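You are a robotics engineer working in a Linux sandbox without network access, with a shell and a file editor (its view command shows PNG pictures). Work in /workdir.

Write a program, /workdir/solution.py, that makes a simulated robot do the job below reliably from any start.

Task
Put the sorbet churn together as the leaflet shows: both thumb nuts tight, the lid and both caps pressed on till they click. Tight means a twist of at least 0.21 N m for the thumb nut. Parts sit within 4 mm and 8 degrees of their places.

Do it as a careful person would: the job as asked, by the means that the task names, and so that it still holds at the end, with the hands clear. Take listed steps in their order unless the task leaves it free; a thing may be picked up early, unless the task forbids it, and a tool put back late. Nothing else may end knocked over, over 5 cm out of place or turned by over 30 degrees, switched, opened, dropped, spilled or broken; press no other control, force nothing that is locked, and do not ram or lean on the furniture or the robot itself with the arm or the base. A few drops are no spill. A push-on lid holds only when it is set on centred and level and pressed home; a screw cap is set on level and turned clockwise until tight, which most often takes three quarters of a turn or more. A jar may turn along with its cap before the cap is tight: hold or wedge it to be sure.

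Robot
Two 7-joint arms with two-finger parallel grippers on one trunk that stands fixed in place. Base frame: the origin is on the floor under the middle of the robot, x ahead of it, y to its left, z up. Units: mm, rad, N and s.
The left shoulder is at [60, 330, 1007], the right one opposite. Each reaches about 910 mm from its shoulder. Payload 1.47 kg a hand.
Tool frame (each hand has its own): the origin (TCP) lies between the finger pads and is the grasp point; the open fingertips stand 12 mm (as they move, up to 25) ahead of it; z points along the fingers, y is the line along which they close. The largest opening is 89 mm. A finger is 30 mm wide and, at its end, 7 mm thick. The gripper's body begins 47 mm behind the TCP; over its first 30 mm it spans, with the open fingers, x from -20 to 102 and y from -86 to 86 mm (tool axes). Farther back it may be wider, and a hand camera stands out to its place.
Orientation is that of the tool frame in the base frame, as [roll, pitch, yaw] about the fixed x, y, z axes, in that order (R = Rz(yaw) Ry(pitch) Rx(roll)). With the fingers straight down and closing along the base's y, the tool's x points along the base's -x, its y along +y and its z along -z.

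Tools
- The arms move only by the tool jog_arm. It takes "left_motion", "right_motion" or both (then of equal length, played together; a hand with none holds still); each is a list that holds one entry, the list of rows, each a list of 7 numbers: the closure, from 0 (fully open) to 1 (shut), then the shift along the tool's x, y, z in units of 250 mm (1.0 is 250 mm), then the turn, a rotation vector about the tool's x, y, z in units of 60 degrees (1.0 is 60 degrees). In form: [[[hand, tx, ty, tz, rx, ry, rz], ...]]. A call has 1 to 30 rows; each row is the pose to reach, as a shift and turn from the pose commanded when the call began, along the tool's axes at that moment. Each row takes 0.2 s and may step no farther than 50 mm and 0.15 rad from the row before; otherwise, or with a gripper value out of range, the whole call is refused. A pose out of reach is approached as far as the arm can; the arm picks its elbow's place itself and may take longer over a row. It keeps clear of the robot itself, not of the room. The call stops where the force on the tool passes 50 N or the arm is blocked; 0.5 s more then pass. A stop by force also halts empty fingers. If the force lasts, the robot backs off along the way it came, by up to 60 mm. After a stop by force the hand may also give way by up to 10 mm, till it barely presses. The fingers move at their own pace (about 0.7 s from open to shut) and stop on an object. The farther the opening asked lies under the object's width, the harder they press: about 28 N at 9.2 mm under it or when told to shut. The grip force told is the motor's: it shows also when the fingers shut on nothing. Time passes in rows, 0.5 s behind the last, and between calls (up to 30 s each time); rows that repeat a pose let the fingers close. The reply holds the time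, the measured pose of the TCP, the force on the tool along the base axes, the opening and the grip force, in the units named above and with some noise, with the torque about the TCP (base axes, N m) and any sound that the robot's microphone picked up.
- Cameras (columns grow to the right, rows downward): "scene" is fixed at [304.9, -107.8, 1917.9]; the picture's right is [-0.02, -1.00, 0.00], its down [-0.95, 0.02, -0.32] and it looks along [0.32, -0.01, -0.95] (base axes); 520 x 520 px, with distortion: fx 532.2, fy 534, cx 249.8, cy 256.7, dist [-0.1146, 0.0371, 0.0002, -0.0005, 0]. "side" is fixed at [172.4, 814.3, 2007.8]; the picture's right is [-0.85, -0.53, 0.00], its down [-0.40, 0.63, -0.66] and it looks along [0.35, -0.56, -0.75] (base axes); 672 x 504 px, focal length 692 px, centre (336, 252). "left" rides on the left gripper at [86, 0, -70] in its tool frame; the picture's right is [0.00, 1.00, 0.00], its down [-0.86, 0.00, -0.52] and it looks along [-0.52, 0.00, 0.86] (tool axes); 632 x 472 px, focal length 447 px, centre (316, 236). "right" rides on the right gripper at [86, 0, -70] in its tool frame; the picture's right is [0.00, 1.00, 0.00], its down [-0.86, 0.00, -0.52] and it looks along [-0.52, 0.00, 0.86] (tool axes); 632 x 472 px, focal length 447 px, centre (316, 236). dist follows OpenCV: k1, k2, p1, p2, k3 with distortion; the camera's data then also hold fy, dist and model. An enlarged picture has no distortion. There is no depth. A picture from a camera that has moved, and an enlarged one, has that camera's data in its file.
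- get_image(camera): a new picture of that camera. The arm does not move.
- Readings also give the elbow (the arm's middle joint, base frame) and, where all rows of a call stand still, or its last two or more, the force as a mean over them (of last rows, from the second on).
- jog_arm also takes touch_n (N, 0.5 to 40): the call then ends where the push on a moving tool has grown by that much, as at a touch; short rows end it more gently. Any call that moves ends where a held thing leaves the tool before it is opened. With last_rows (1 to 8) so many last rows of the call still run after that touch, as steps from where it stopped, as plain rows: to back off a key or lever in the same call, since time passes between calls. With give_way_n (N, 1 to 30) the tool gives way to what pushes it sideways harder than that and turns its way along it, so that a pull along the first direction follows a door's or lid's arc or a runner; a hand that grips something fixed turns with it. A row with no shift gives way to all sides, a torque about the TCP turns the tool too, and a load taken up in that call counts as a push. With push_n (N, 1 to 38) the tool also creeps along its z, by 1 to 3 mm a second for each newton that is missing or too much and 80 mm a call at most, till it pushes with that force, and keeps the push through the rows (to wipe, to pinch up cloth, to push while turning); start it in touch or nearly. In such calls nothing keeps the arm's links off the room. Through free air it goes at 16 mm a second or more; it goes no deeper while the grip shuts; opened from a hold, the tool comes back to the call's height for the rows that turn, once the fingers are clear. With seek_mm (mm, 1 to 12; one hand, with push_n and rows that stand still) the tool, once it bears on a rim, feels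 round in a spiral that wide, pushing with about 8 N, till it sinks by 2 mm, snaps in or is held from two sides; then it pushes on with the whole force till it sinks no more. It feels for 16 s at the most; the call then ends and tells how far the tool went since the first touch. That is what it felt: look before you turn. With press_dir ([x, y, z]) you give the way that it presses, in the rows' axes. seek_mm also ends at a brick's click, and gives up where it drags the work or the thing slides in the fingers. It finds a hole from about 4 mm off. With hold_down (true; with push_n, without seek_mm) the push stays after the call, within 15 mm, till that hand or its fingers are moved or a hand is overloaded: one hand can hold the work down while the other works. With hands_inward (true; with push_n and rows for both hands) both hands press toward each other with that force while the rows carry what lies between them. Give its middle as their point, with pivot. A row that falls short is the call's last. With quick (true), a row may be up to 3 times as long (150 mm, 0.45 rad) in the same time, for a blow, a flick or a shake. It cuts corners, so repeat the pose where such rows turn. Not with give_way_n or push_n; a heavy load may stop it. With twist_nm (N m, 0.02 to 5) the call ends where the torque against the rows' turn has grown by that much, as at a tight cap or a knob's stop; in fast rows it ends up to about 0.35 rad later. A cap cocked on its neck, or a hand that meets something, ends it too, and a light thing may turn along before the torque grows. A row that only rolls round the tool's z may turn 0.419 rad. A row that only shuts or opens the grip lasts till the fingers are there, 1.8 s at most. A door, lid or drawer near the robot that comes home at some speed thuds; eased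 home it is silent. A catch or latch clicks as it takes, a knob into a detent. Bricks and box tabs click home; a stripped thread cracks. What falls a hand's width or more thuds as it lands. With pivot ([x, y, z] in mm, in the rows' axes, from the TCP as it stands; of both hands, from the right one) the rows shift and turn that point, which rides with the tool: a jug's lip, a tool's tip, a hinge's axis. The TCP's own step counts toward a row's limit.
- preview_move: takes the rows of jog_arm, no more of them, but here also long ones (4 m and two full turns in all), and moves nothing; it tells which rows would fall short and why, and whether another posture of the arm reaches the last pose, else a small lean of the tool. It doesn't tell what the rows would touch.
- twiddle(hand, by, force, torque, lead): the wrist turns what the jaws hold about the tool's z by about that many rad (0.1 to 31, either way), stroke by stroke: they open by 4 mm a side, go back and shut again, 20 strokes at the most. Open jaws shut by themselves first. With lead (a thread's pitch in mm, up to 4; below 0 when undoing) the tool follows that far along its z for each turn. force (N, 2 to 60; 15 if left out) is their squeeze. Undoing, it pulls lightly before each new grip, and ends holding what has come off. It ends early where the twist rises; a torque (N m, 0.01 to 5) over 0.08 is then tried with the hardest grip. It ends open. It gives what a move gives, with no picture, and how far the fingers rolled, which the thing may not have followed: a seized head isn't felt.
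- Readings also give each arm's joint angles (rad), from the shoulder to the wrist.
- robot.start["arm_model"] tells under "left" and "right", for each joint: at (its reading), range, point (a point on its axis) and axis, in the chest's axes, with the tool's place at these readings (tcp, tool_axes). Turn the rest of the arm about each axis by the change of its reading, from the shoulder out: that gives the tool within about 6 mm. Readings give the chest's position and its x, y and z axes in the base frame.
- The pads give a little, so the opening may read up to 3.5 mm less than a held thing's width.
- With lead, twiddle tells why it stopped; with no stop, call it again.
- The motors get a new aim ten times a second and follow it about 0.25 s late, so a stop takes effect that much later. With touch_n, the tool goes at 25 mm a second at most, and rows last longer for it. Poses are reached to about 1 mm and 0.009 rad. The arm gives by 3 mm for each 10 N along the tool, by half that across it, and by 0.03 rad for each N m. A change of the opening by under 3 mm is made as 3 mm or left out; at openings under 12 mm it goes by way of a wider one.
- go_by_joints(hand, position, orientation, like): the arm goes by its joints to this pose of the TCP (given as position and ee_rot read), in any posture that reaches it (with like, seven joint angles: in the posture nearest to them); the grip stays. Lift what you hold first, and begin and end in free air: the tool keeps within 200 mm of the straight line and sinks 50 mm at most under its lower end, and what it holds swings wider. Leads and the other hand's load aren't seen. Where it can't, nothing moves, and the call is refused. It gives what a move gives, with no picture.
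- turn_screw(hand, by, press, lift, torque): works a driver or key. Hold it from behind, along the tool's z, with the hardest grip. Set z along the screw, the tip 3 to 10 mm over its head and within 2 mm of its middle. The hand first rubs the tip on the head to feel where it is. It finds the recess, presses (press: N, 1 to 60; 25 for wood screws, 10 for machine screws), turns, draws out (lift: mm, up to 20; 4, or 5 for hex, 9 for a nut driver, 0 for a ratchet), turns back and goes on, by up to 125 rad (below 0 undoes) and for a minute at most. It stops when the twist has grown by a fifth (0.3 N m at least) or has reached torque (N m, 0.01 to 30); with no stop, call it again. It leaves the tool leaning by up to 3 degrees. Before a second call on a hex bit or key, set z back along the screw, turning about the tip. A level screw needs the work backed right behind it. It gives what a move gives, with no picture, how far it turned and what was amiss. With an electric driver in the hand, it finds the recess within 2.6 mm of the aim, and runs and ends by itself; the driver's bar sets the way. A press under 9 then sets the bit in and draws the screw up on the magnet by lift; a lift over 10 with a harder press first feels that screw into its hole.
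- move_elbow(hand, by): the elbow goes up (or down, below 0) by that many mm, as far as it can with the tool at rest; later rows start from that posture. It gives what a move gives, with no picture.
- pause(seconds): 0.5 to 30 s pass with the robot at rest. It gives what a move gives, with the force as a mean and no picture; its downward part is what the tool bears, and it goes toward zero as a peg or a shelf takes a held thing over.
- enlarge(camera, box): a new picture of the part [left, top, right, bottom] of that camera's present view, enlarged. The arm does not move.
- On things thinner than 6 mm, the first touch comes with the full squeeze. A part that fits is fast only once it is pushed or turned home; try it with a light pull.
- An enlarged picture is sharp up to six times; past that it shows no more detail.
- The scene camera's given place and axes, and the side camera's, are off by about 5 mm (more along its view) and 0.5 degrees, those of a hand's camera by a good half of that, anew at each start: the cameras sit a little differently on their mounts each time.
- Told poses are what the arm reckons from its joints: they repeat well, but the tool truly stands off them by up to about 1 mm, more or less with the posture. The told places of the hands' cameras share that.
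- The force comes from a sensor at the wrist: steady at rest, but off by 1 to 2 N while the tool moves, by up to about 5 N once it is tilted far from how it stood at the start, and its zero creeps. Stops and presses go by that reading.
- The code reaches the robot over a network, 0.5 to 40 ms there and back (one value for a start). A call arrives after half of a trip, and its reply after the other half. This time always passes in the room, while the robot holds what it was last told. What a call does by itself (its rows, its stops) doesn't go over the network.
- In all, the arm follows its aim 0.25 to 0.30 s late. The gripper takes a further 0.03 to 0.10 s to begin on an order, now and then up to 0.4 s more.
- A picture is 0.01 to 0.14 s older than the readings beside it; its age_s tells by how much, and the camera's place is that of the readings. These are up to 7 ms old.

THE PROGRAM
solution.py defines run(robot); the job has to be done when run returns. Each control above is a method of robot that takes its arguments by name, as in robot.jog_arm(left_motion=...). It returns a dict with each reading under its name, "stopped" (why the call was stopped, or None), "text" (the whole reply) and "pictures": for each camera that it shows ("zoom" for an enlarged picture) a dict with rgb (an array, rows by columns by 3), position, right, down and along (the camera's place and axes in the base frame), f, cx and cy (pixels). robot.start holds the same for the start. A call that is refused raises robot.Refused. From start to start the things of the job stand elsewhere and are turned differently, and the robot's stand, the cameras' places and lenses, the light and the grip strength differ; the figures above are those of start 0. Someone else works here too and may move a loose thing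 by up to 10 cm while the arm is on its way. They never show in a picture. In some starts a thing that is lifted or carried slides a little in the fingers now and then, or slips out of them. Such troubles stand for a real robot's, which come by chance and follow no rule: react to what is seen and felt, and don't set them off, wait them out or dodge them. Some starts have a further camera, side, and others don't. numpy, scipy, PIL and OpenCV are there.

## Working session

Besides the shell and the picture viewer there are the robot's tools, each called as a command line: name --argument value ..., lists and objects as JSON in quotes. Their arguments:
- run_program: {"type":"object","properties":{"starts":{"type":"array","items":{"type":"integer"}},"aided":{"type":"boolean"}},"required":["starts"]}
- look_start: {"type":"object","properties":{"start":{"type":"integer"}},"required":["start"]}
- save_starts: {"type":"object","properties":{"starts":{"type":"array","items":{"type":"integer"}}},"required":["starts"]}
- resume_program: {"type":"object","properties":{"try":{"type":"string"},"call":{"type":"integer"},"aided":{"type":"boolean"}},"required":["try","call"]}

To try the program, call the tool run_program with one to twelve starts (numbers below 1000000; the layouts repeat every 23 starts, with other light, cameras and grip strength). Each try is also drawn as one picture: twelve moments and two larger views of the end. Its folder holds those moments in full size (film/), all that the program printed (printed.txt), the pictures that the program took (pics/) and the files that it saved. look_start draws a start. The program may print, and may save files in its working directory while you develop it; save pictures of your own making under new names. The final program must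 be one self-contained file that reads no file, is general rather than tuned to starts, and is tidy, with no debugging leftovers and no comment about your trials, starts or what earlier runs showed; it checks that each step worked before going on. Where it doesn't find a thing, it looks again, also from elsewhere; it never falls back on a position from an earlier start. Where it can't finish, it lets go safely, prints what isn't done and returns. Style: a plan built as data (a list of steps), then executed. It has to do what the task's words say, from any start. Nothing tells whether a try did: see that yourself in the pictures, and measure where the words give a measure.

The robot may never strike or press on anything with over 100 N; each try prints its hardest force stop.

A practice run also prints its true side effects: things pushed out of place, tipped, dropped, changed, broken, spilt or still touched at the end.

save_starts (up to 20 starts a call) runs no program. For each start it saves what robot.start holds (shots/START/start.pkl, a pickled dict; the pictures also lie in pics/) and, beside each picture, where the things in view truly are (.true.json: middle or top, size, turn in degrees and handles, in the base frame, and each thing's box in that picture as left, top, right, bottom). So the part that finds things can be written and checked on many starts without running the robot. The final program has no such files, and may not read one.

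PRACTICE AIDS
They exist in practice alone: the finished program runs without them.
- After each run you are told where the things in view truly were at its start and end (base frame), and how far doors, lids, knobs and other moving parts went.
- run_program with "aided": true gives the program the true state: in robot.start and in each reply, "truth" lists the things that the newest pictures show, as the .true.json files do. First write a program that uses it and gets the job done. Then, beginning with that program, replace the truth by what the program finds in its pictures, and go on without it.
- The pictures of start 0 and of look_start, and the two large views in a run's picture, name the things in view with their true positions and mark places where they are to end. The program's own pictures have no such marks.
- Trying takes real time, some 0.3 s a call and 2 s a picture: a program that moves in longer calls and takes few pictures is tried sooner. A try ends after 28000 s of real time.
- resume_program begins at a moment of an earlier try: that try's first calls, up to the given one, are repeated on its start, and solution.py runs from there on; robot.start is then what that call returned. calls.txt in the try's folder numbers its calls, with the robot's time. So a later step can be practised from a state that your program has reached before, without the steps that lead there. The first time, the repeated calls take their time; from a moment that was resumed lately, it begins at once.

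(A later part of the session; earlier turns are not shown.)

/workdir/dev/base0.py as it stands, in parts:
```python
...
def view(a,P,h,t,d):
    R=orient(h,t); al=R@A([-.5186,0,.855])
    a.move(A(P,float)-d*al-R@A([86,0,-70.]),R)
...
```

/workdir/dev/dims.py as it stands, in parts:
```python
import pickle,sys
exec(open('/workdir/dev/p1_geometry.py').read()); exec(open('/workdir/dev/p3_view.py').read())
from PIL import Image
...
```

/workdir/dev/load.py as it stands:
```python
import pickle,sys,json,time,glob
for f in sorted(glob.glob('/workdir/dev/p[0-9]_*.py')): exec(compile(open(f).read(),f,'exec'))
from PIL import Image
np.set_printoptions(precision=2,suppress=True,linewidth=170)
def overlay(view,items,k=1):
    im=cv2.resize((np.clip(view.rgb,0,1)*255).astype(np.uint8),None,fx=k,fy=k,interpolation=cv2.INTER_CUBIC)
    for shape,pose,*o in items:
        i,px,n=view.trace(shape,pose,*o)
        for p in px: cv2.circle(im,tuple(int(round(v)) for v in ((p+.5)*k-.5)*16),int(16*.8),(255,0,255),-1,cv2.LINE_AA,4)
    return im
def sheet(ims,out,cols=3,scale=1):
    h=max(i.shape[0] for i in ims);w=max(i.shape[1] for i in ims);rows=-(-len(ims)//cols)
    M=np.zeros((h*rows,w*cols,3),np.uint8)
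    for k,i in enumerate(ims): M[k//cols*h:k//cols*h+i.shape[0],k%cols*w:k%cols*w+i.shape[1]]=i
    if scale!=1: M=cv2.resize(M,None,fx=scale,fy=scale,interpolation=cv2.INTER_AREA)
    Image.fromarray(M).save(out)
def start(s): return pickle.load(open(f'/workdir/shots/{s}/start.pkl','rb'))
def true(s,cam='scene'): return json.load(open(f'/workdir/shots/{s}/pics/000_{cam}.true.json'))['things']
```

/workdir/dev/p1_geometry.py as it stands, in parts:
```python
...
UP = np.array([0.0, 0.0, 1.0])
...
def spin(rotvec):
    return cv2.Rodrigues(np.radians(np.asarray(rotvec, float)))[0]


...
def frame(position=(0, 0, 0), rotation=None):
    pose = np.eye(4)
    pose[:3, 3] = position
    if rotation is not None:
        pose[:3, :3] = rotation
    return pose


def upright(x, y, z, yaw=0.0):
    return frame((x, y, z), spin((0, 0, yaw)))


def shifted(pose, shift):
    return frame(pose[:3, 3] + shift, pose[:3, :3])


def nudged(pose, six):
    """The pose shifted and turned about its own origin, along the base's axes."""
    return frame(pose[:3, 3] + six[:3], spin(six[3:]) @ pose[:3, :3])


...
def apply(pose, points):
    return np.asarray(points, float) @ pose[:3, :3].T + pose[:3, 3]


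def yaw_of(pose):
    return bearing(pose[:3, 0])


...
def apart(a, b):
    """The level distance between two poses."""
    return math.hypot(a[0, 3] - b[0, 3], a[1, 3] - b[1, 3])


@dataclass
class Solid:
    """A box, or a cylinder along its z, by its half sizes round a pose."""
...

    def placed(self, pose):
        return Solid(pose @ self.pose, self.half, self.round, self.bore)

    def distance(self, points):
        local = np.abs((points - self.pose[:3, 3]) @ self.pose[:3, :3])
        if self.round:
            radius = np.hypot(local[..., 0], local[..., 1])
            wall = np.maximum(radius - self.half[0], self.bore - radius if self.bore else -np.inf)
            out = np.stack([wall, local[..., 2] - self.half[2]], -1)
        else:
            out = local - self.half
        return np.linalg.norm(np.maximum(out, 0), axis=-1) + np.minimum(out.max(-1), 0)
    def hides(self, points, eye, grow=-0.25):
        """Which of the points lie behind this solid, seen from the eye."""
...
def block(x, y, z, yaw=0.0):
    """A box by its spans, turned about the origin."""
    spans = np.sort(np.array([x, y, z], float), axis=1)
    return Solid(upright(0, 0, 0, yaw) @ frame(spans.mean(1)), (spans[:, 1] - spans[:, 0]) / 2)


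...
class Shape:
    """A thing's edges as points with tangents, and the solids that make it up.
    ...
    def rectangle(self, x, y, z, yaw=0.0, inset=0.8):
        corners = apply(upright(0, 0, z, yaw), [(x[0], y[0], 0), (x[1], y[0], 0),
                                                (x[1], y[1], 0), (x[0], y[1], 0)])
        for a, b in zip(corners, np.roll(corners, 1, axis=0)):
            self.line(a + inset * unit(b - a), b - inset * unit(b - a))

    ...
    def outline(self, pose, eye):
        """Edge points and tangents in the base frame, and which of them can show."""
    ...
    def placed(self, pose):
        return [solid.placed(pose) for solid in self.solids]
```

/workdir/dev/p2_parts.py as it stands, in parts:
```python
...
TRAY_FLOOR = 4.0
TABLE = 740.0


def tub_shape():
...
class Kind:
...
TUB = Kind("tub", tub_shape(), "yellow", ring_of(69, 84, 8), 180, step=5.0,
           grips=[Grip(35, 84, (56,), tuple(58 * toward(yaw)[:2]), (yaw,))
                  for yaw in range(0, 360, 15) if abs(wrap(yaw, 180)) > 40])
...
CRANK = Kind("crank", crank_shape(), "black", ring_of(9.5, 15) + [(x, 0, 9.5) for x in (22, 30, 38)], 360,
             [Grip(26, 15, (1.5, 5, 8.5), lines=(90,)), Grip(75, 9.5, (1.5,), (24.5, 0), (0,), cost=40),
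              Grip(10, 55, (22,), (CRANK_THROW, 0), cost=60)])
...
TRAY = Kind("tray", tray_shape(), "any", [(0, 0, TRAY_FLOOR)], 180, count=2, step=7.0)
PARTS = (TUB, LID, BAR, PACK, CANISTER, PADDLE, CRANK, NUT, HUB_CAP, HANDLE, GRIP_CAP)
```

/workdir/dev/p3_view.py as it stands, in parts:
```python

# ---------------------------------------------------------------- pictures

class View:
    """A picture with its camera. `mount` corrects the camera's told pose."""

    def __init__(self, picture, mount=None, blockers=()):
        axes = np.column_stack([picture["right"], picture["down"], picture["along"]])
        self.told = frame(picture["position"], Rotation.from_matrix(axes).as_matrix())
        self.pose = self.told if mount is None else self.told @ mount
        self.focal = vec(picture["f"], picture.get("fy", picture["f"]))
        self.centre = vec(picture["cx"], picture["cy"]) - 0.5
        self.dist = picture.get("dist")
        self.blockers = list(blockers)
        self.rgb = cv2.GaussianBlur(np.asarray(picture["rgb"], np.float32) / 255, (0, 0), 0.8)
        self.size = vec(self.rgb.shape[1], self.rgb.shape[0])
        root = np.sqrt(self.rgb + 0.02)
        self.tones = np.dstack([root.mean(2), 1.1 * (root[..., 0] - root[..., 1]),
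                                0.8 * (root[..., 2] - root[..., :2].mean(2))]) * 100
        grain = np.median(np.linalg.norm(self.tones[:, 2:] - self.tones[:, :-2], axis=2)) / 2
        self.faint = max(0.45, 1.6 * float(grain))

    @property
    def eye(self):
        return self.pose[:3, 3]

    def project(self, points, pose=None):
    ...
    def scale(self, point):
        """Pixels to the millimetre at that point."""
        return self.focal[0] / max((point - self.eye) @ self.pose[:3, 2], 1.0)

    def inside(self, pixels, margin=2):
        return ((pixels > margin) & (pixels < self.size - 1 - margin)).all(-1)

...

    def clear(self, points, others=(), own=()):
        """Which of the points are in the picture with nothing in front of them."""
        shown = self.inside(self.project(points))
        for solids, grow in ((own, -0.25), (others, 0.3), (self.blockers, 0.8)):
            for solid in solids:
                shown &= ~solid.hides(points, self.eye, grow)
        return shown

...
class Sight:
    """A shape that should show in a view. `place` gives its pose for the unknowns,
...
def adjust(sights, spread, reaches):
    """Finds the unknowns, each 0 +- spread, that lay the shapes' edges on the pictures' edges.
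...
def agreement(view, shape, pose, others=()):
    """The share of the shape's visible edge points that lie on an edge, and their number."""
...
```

View /tmp/a.png

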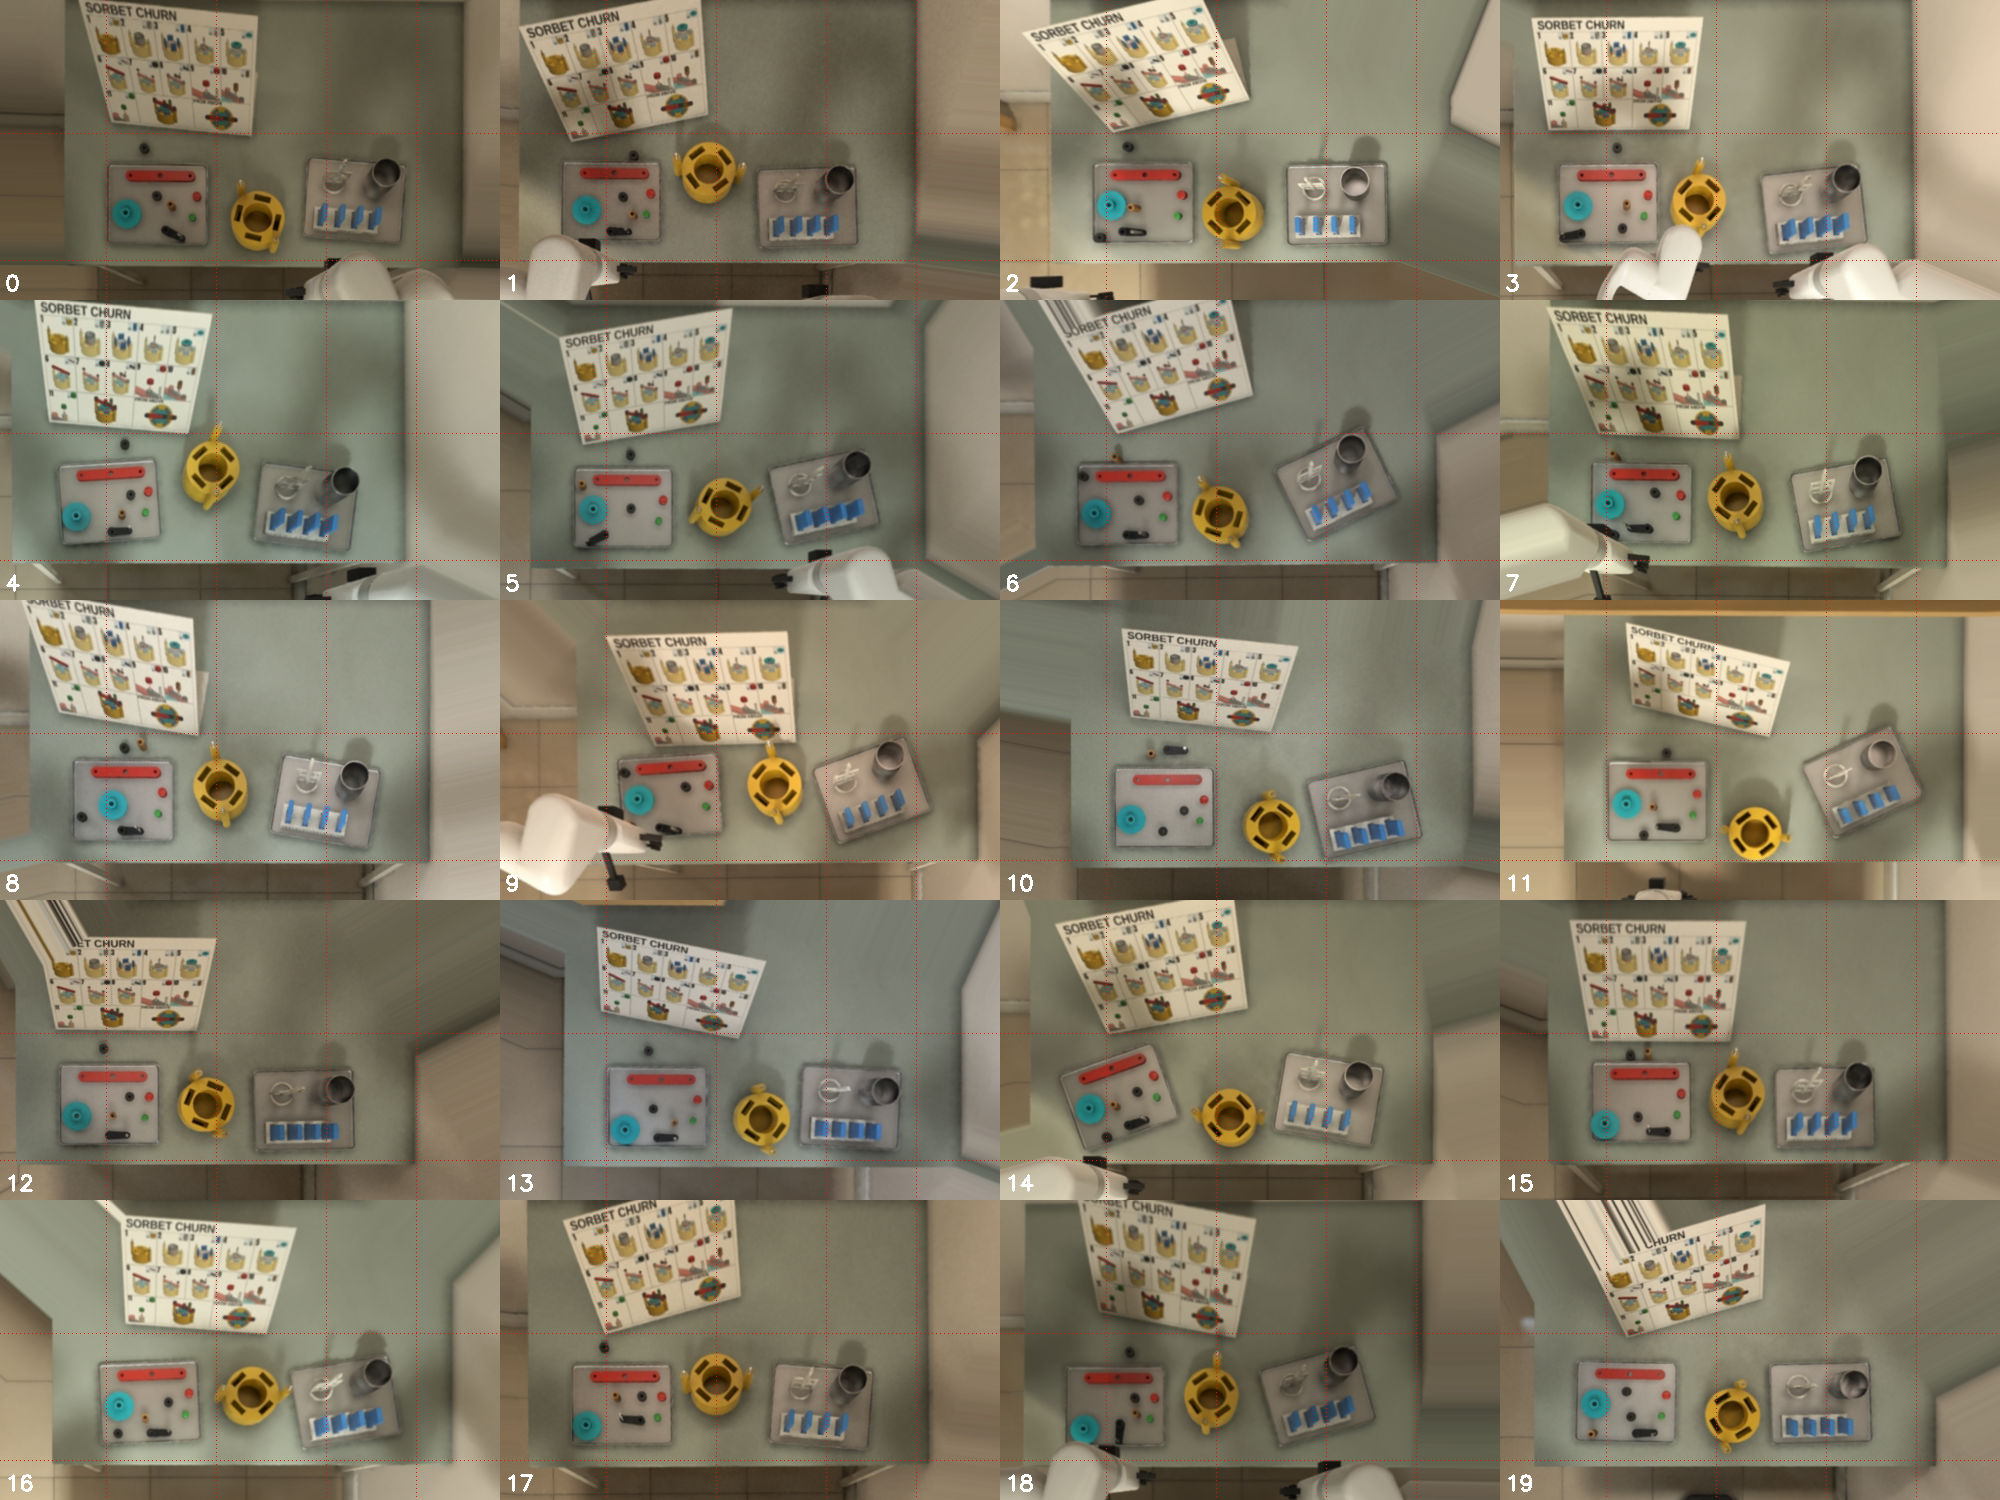

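```bash
cd /workdir/dev; python3 - <<'E'
s=open('p2_parts.py').read()
s=s.replace('''@dataclass
class Grip:''','''def leaflet_shape():
    shape = Shape(12.0)
    shape.rectangle((0, 297), (-210, 210), 0)
    shape.solids.append(block((0, 297), (-210, 210), (-4, 0)))
    return shape.moved(LEAFLET_LEAN)


@dataclass
class Grip:''')
s=s.replace('''TABLE = 740.0
''','''TABLE = 740.0
LEAFLET_LEAN = frame((0, 0, 2), spin((0, -60, 0)))
''')
s=s.replace('''PARTS = (''','''LEAFLET = Kind("leaflet", leaflet_shape(), "pale",
               apply(LEAFLET_LEAN, [(x, y, 0) for x in (15, 90, 170) for y in (-190, -70, 70, 190)]), 360, step=9.0)
PARTS = (''')
open('p2_parts.py','w').write(s)
s=open('p1_geometry.py').read()
s=s.replace('''    def placed(self, pose):
        return [solid.placed(pose) for solid in self.solids]
''','''    def placed(self, pose):
        return [solid.placed(pose) for solid in self.solids]

    def moved(self, pose):
        shape = Shape(self.spacing)
        shape.solids, shape.edges = self.placed(pose), self.edges.copy()
        for i in (0, 3, 6):
            shape.edges[:, i:i + 3] = self.edges[:, i:i + 3] @ pose[:3, :3].T
        shape.edges[:, :3] += pose[:3, 3]
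        return shape
''')
open('p1_geometry.py','w').write(s)
s=open('p3_view.py').read()
s=s.replace('''# ---------------------------------------------------------------- pictures
''','''# ---------------------------------------------------------------- pictures

HUES = {"yellow": (32, 62, 0.5), "red": (-20, 15, 0.42), "green": (80, 150, 0.36), "teal": (155, 197, 0.33),
        "blue": (190, 235, 0.3), "brown": (14, 44, 0.36)}      # from, to, least saturation

''')
s=s.replace('''        self.faint = max(0.45, 1.6 * float(grain))
''','''        self.faint = max(0.45, 1.6 * float(grain))
        self.maps = {}
''')
s=s.replace('''    def clear(self, points''','''    def shows(self, colour, points):
        """Whether the picture has that colour at each of the points."""
        if colour not in self.maps:
            hue, saturation, value = cv2.split(cv2.cvtColor(self.rgb, cv2.COLOR_RGB2HSV))
            usual = np.percentile(value, 65)
            if colour in HUES:
                low, high, least = HUES[colour]
                mask = ((hue - low) % 360 < high - low) & (saturation > least) & (value > 0.08)
            else:
                mask = {"black": (value < 0.62 * usual) & ((saturation < 0.4) | (value < 0.12)),
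                        "pale": (value > 0.7 * usual) & (saturation < 0.45),
                        "grey": (saturation < 0.45) | (value < 0.15), "any": value >= 0}[colour]
            self.maps[colour] = mask
        pixels = self.project(points)
        column, row = np.moveaxis(np.clip(pixels + 0.5, 0, self.size - 1).astype(int), -1, 0)
        return self.maps[colour][row, column] & self.inside(pixels)

    def edge_map(self, slack):
        """For eight directions, how clear an edge lies within `slack` pixels of each pixel."""
        if slack not in self.maps:
            dx, dy = (cv2.Sobel(self.tones, cv2.CV_32F, *order, scale=1 / 8) for order in ((1, 0), (0, 1)))
            cos, sin = (dx * dx - dy * dy).sum(2), 2 * (dx * dy).sum(2)
            power = np.hypot(cos, sin) + 1e-9
            clarity = np.clip((np.sqrt(power) - self.faint) / (3 * self.faint), 0, 1)
            disc = cv2.getStructuringElement(cv2.MORPH_ELLIPSE, (2 * slack + 1, 2 * slack + 1))
            layers = []
            for angle in np.arange(8) * math.pi / 4:
                along = np.clip((cos * math.cos(angle) + sin * math.sin(angle)) / power, 0, 1)
                layer = cv2.dilate((clarity * along ** 2).astype(np.float32), disc)
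                layers.append(cv2.blur(layer, (slack | 1, slack | 1)))
            self.maps[slack] = np.stack(layers)
        return self.maps[slack]

    def clear(self, points''')
s+='''
def likely_poses(view, kind, turns, centres, step, others=()):
    """Poses out of all turns at all centres, the likeliest first and no two at one place."""
    slack = max(1, round(0.6 * step * view.scale(centres.mean(0) + kind.top * UP / 2)))
    layers, found = view.edge_map(slack), []
    for turn in turns:
        coloured = view.shows(kind.colour, centres[:, None] + apply(turn, kind.spots)).mean(1)
        kept = centres[coloured > 0.45]
        cells = np.floor((kept[:, :2] - centres[0, :2]) / (0.2 * (view.eye[2] - centres[0, 2]))) @ (1, 1000)
        for cell in np.unique(cells):
            group = kept[cells == cell]
            middle = shifted(turn, group.mean(0))
            points, tangents, valid = kind.shape.outline(middle, view.eye)
            for solid in kind.shape.placed(middle):
                valid &= ~solid.hides(points, view.eye)
            if np.ptp(group[:, :2], axis=0).max() < 30:
                valid &= view.clear(points, others)
            index = np.flatnonzero(valid)
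            if len(index) < 12:
                continue
            index = index[::len(index) // 110 + 1]
            along = view.project(points[index] + tangents[index]) - view.project(points[index])
            layer = np.round(np.arctan2(-along[:, 0], along[:, 1]) * 8 / math.pi).astype(int) % 8
            pixels = view.project((group - group.mean(0))[:, None] + points[index])
            column, row = np.moveaxis(np.clip(pixels + 0.5, 0, view.size - 1).astype(int), -1, 0)
            score = np.where(view.inside(pixels), layers[layer, row, column], 0.3).mean(1)
            found += [(score[i], shifted(turn, group[i])) for i in np.argsort(-score)[:40]]
    poses = []
    for _, pose in sorted(found, key=lambda entry: -entry[0]):
        if all(apart(pose, other) > 2.5 * step or np.abs(pose[:3, :3] - other[:3, :3]).max() > 0.5
               for other in poses):
            poses.append(pose)
            yield pose


def refine(view, kind, pose, others=(), spread=(5, 5, 0.5, 0.05, 0.05, 8), reaches=(4, 3, 2, 1.2, 0.8)):
    """The pose that fits the picture best, and how well it does (0 to 1)."""
    pose = nudged(pose, adjust([Sight(view, kind.shape, lambda x: nudged(pose, x), others)], spread, reaches))
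    return pose, likeness(view, kind, pose, others)


def likeness(view, kind, pose, others=()):
    share, count = agreement(view, kind.shape, pose, others)
    spots = apply(pose, kind.spots)
    shown = view.clear(spots + 0.5 * pose[:3, 2], others, kind.shape.placed(pose))
    if count < 0.12 * len(kind.shape.edges) or not shown.any():
        return 0.0
    return share * min(1.0, 0.2 + float(view.shows(kind.colour, spots[shown]).mean()))


def grid(x, y, z, step):
    xs, ys = np.meshgrid(np.arange(x[0], x[1] + 0.01, step), np.arange(y[0], y[1] + 0.01, step))
    return np.column_stack([xs.ravel(), ys.ravel(), np.full(xs.size, float(z))])


def all_turns(kind):
    if not kind.period:
        return [frame()]
    arm = np.linalg.norm(kind.shape.edges[:, :2], axis=1).mean()
    count = math.ceil(kind.period / min(math.degrees(1.4 * kind.step / arm), 20))
    return [upright(0, 0, 0, kind.period * i / count) for i in range(count)]

'''
open('p3_view.py','w').write(s)
E
cat > o2.py <<'E'
exec(open('/workdir/dev/load.py').read())
NAMES={'tub':'churn tub','canister':'steel canister','paddle':'churn paddle','lid':'canister lid','tray':'baking tray'}
ims=[]
for s in map(int,sys.argv[1:]):
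    v=View(start(s)['pictures']['scene']);T=true(s);others=[];items=[];out=[]
    for kind in (LEAFLET,TRAY)+PARTS:
        t0=time.time()
        turns=all_turns(kind); area=((520,920),(-650,550))
        if kind is LEAFLET: area=((800,1100),(-300,600));turns=[t for t in turns if abs(yaw_of(t))<40]
        res=[]
        for p in itertools.islice(likely_poses(v,kind,turns,grid(*area,TABLE+(0 if kind in(LEAFLET,TRAY,TUB) else 4),kind.step),kind.step),8+4*kind.count):
            res.append(refine(v,kind,p,others,reaches=(1.5*kind.step,kind.step,2,1)))
        res.sort(key=lambda r:-r[1]);got=[]
        for p,q in res:
            if all(apart(p,g)>(200 if kind in(TRAY,LEAFLET) else 20) for g,_ in got): got.append((p,q))
        tt=[t for t in T if t['name']==NAMES.get(kind.name,kind.name)]
        txt=kind.name[-5:]+':'
        for p,q in got[:kind.count]:
            c=apply(p,(24.5,0,0)) if kind is CRANK else p[:3,3]
            e=min([math.hypot(c[0]-t['centre'][0],c[1]-t['centre'][1]) for t in tt],default=-1)
            txt+=f'{q:.2f}'+(f'!{e:.0f} ' if e>22 and kind is not TRAY else ' ');others+=kind.shape.placed(p) if kind is not TRAY else [];items.append((kind.shape,p))
        txt+=f'({got[kind.count][1]:.2f})' if len(got)>kind.count else ''
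        out.append(txt+(f'[{time.time()-t0:.0f}s]' if time.time()-t0>1.5 else ''))
    print(s,' '.join(out)); ims.append(overlay(v,items,2))
sheet(ims[:2],'/tmp/a.png',2,.9)
E
(python3 o2.py 10 11 12 13 14 15 16 17 18 19 > /tmp/o2b &  python3 o2.py 0 1 2 3 4 5 6 7 8 9; wait; cat /tmp/o2b)
```

```text
Still running in the background as job /tmp/bash_jobs.1000/34d02c1bf378 (pid 1517).
```

View /tmp/a.png

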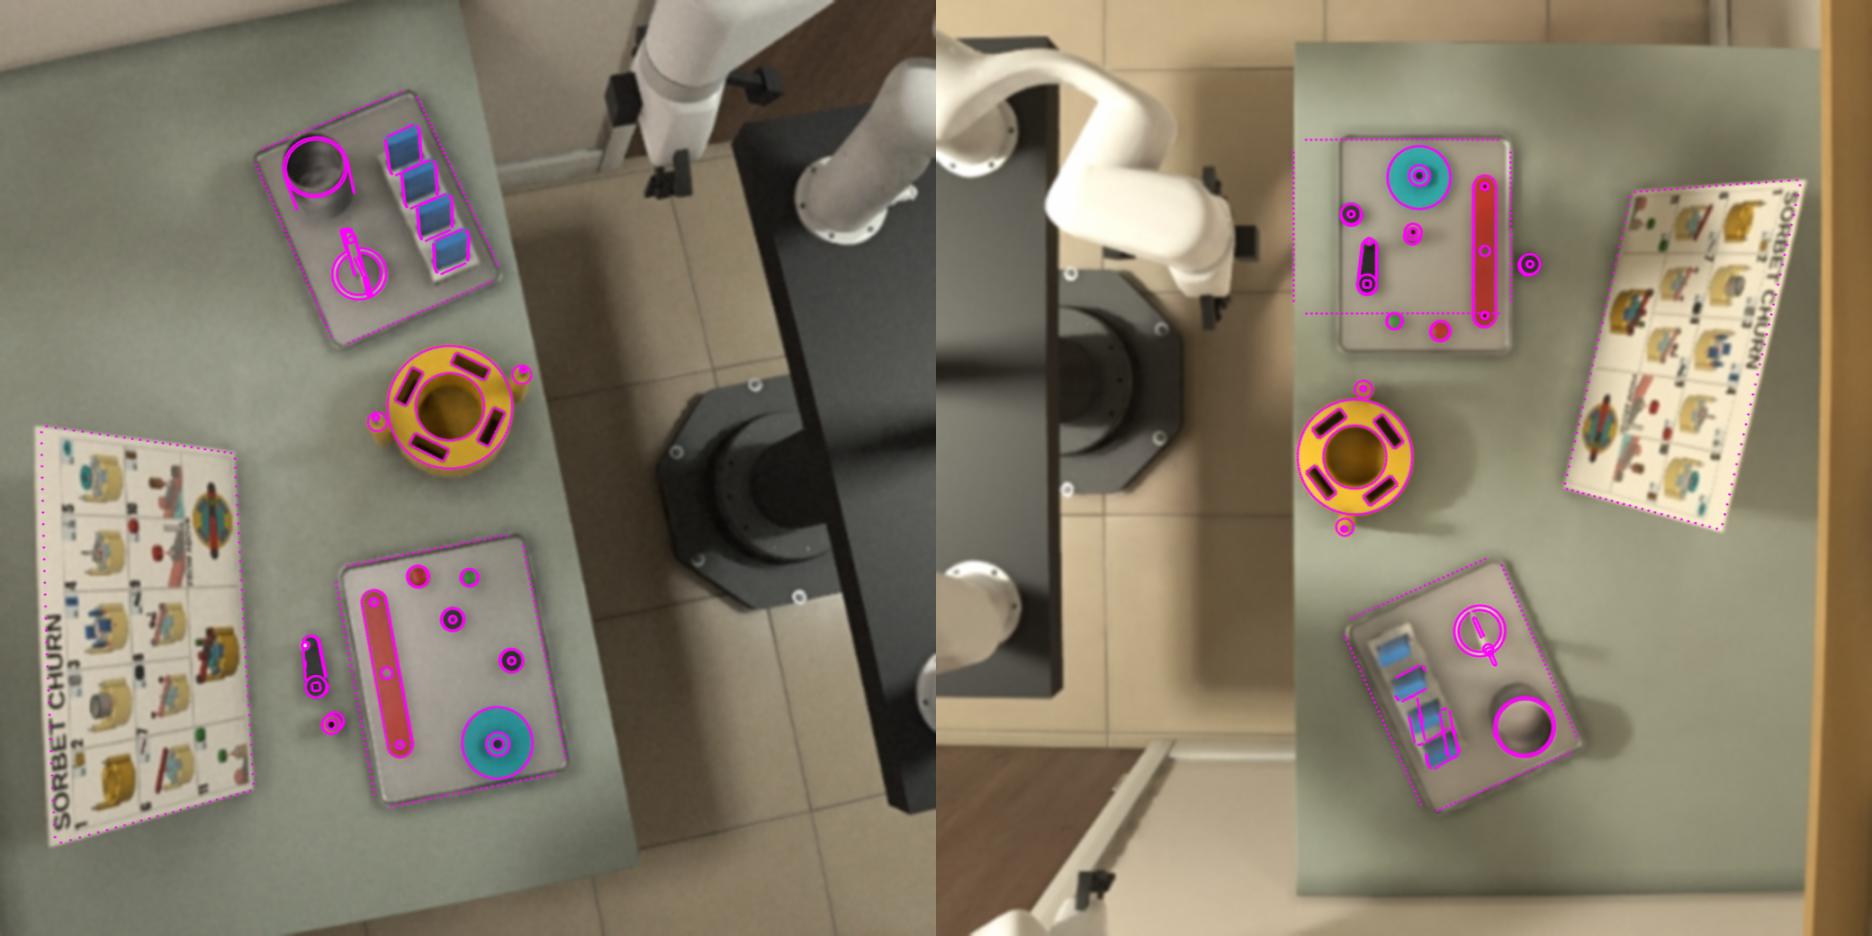

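```bash
cd /workdir; ls -la . dev runs; cat /tmp/bash_jobs.1000/34d02c1bf378/stdout | tail -60
```

```text
.:
total 44
drwxr-xr-x  7 agent agent 4096 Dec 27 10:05 .
drwxr-xr-x 22 root  root  4096 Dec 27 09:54 ..
drwxr-xr-x  2 agent agent 4096 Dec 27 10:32 dev
-rw-r--r--  1 agent agent  521 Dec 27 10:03 mont.py
drwxr-xr-x  2 agent agent 4096 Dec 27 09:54 pics
drwxr-xr-x  6 agent agent 4096 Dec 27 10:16 runs
drwxr-xr-x 22 agent agent 4096 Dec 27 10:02 shots
-rw-r--r--  1 agent agent 5811 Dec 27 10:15 solution.py
drwxr-xr-x  3 agent agent 4096 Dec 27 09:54 start0
-rw-r--r--  1 agent agent  646 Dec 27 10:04 tab.py

dev:
total 100
drwxr-xr-x 2 agent agent  4096 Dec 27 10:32 .
drwxr-xr-x 7 agent agent  4096 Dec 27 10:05 ..
-rw-r--r-- 1 agent agent   457 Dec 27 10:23 M.pkl
-rw-r--r-- 1 agent agent  3853 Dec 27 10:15 base0.py
-rw-r--r-- 1 agent agent  1293 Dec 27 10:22 d1.py
-rw-r--r-- 1 agent agent  1012 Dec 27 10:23 d2.py
-rw-r--r-- 1 agent agent  3536 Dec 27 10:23 d3.py
-rw-r--r-- 1 agent agent   856 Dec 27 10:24 d4.py
-rw-r--r-- 1 agent agent  2297 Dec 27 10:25 d5.py
-rw-r--r-- 1 agent agent  2369 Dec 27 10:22 dims.py
-rw-r--r-- 1 agent agent  1490 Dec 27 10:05 e1.py
-rw-r--r-- 1 agent agent  1983 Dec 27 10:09 e2.py
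-rw-r--r-- 1 agent agent  1958 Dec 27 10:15 e3.py
-rw-r--r-- 1 agent agent  1124 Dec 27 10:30 load.py
-rw-r--r-- 1 agent agent   508 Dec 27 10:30 o1.py
-rw-r--r-- 1 agent agent  1646 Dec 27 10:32 o2.py
-rw-r--r-- 1 agent agent  7656 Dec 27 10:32 p1_geometry.py
-rw-r--r-- 1 agent agent  7401 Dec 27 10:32 p2_parts.py
-rw-r--r-- 1 agent agent 12483 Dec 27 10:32 p3_view.py

runs:
total 24
drwxr-xr-x 6 agent agent 4096 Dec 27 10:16 .
drwxr-xr-x 7 agent agent 4096 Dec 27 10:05 ..
drwxr-xr-x 4 agent agent 4096 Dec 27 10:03 002_start0
drwxr-xr-x 4 agent agent 4096 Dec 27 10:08 003_start4
drwxr-xr-x 4 agent agent 4096 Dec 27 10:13 004_start19
drwxr-xr-x 4 agent agent 4096 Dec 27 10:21 005_start7
0 aflet:0.82 [2s] tray:0.81 0.78 (0.58)[10s] tub:0.93 (0.24)[3s] lid:1.00 (0.28) s bar:0.82 (0.28)[5s]  pack:0.90 0.85 0.81 0.77 (0.39)[2s] ister:0.65 (0.46) addle:0.77 (0.44)[22s] crank:0.84 (0.60)[10s] b nut:0.94 0.91 (0.69) b cap:1.00 (0.00)  grip:0.81 (0.35) p cap:1.00 
1 aflet:0.67 [2s] tray:0.76 0.66 (0.59)[9s] tub:0.96 (0.46)[2s] lid:0.87 (0.21) s bar:0.79 (0.33)[4s]  pack:0.86 0.83 0.79 0.76 (0.70) ister:0.76 (0.53) addle:0.72 (0.43)[17s] crank:0.85 (0.66)[8s] b nut:1.00 0.88 (0.56) b cap:1.00 (0.00)  grip:0.89 (0.31) p cap:1.00 (0.00)
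2 aflet:0.80  tray:0.96 0.70 [7s] tub:0.87 (0.35)[2s] lid:0.89 (0.23) s bar:0.98 (0.38)[4s]  pack:0.41 0.23!24 0.00 0.00 (0.00)[2s] ister:0.68 (0.50) addle:0.83 (0.31)[18s] crank:0.92 (0.63)[10s] b nut:0.95 0.85 (0.82) b cap:1.00 (0.37)  grip:0.84 (0.33) p cap:1.00 
3 aflet:0.61 [2s] tray:0.71 0.62 [8s] tub:0.87 (0.30)[2s] lid:0.93 (0.22) s bar:0.79 (0.26)[5s]  pack:0.91 0.85 0.77 0.76 (0.72)[2s] ister:0.80 (0.50) addle:0.82 (0.55)[25s] crank:0.81 (0.76)[9s] b nut:1.00 0.89 (0.63) b cap:1.00 (0.00)  grip:0.77 (0.38) p cap:1.00 
4 aflet:0.88  tray:0.87 0.87 [10s] tub:0.85 (0.42)[4s] lid:0.98  s bar:0.76 (0.33)[6s]  pack:0.83 0.75!25 0.72 0.71!23 (0.70)[2s] ister:0.73!29 (0.52) addle:0.69!23 (0.54)[25s] crank:0.80 (0.72)[12s] b nut:1.00 0.94 (0.57) b cap:1.00 (0.52)  grip:0.64 (0.00) p cap:1.00 
5 aflet:0.69 [2s] tray:0.95 0.70 [10s] tub:0.91 (0.32)[2s] lid:0.98  s bar:0.78 (0.35)[4s]  pack:0.87 0.84!23 0.77!23 0.72 (0.67)[2s] ister:0.67!28 (0.60) addle:0.79 (0.51)[25s] crank:0.78 (0.59)[19s] b nut:1.00 0.97 (0.53) b cap:0.78 (0.46)  grip:0.87 (0.09) p cap:1.00 (0.00)
6 aflet:0.66 [2s] tray:0.97 0.65 [9s] tub:0.92 (0.26)[3s] lid:0.99 (0.34) s bar:0.80 (0.39)[6s]  pack:0.86 0.57 0.48 0.33 (0.00)[2s] ister:0.65 (0.49) addle:0.85 (0.45)[25s] crank:0.76 (0.58)[11s] b nut:0.92 0.90 (0.72) b cap:1.00 (0.77)  grip:0.82 (0.56) p cap:1.00 
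7 aflet:0.78 [2s] tray:0.70 0.65 (0.00)[8s] tub:0.94 (0.29)[2s] lid:0.89 (0.17) s bar:0.78 (0.25)[4s]  pack:0.87 0.85 0.80 0.72 (0.35) ister:0.73 (0.39) addle:0.74 (0.59)[24s] crank:0.80 (0.67)[10s] b nut:0.91 0.82 (0.55) b cap:0.91 (0.00)  grip:0.77 (0.52) p cap:1.00 
8 aflet:0.83 [2s] tray:0.90 0.78 (0.40)[8s] tub:0.93 (0.31)[3s] lid:0.94  s bar:0.76 (0.27)[5s]  pack:0.97 0.91 0.76 0.75 (0.33)[2s] ister:0.62 (0.53) addle:0.69 (0.51)[25s] crank:0.86 (0.50)[11s] b nut:0.91 0.91 (0.83) b cap:1.00 (0.00)  grip:0.88 (0.00) p cap:1.00 
9 aflet:0.68 [2s] tray:0.82 0.81 (0.55)[11s] tub:0.91 (0.40)[3s] lid:0.95  s bar:0.77 (0.54)[5s]  pack:1.00 0.84 0.00 0.00 (0.00)[2s] ister:0.64 (0.53) addle:0.68 (0.59)[24s] crank:0.81 (0.61)[11s] b nut:0.91 0.82 (0.53) b cap:1.00 (0.53)  grip:0.59!367 (0.58) p cap:1.00 
10 aflet:0.85 [2s] tray:0.80 0.78 [9s] tub:0.90 [3s] lid:0.98  s bar:1.00 (0.50)[5s]  pack:0.92 0.92 0.86 0.84 (0.75)[2s] ister:0.64 (0.57) addle:0.78 (0.42)[22s] crank:0.89 (0.67)[8s] b nut:1.00 0.95 (0.82) b cap:1.00 (0.16)  grip:1.00 (0.57) p cap:1.00 
11 aflet:0.78  tray:0.72 0.62 [8s] tub:0.91 (0.20)[2s] lid:0.90 (0.23) s bar:1.00 (0.35)[4s]  pack:0.84 0.53!33 0.48 0.00 (0.00) ister:0.77 (0.56) addle:0.89 (0.39)[19s] crank:0.92 (0.62)[6s] b nut:1.00 0.91 (0.73) b cap:0.93 (0.00)  grip:0.67 (0.26) p cap:0.77 
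12 aflet:0.73 (0.44) tray:0.94 0.77 (0.49)[7s] tub:0.89 [2s] lid:0.99 (0.30) s bar:1.00 (0.26)[4s]  pack:1.00 0.91 0.90!25 0.88 (0.84) ister:0.75 (0.67) addle:0.78 (0.56)[19s] crank:0.93 (0.67)[7s] b nut:1.00 1.00 (0.77) b cap:1.00 (0.00)  grip:0.95 (0.19) p cap:1.00 
13 aflet:0.84  tray:0.66 0.62 [9s] tub:0.87 (0.35)[2s] lid:0.89  s bar:1.00 (0.17)[5s]  pack:1.00 0.93 0.87 0.86 [2s] ister:0.72 (0.60) addle:0.81 (0.39)[20s] crank:0.90 (0.85)[7s] b nut:1.00 1.00 (0.50) b cap:0.92 (0.00)  grip:0.26 (0.20) p cap:0.81 
14 aflet:0.65 [2s] tray:0.87 0.74 [9s] tub:0.91 (0.32)[2s] lid:0.98  s bar:0.78 (0.35)[4s]  pack:0.92 0.47 0.00 0.00 (0.00) ister:0.68 (0.52) addle:0.76 (0.43)[27s] crank:0.87 (0.57)[10s] b nut:0.95 0.88 (0.59) b cap:1.00 (0.44)  grip:0.87 (0.44) p cap:1.00 
15 aflet:0.79 [2s] tray:0.84 0.71 (0.00)[11s] tub:0.90 (0.35)[3s] lid:0.95 (0.24) s bar:0.76 (0.32)[6s]  pack:0.79 0.76 0.74 0.69 (0.66)[2s] ister:0.83 (0.48)[2s] addle:0.70 (0.64)[24s] crank:0.80 (0.61)[9s] b nut:1.00 0.87 (0.62) b cap:1.00 (0.34)  grip:0.89 (0.00) p cap:1.00 (0.00)
16 aflet:0.66 (0.54)[2s] tray:0.85 0.79 (0.61)[11s] tub:0.90 (0.40)[4s] lid:0.97  s bar:0.79 (0.34)[10s]  pack:1.00 0.99 0.80 0.79 (0.62)[2s] ister:0.80 (0.61) addle:0.77 [24s] crank:0.88 (0.72)[12s] b nut:1.00 1.00 (0.41) b cap:0.89 (0.52)  grip:0.75 (0.00) p cap:1.00 
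17 aflet:0.56 [2s] tray:0.75 0.74 (0.59)[9s] tub:0.92 (0.40)[3s] lid:1.00 (0.42) s bar:0.75 (0.27)[5s]  pack:0.99 0.95 0.85 0.80 (0.36)[2s] ister:0.79 (0.50) addle:0.73 (0.55)[23s] crank:0.86 (0.69)[12s] b nut:0.95 0.91 (0.60) b cap:1.00 (0.45)  grip:0.80 (0.42) p cap:1.00 
18 aflet:0.72 [2s] tray:0.70 0.67 (0.48)[11s] tub:0.89 [3s] lid:0.75 (0.27) s bar:0.88 (0.33)[6s]  pack:0.95 0.86 0.75 0.72!28 (0.71)[2s] ister:0.70 (0.54) addle:0.67 (0.46)[17s] crank:0.75 (0.60)[14s] b nut:1.00 0.94 (0.55) b cap:0.84 (0.35)  grip:0.58!228 (0.55) p cap:1.00 
19 aflet:0.83 (0.38)[2s] tray:0.71 0.54 (0.49)[10s] tub:0.90 [3s] lid:1.00 (0.12) s bar:1.00 (0.41)[5s]  pack:0.91 0.88 0.78 0.75 (0.69)[2s] ister:0.65 (0.57) addle:0.81 (0.56)[24s] crank:0.89 (0.72)[10s] b nut:0.96 0.80 (0.64) b cap:1.00 (0.00)  grip:0.85 (0.49) p cap:1.00 
```

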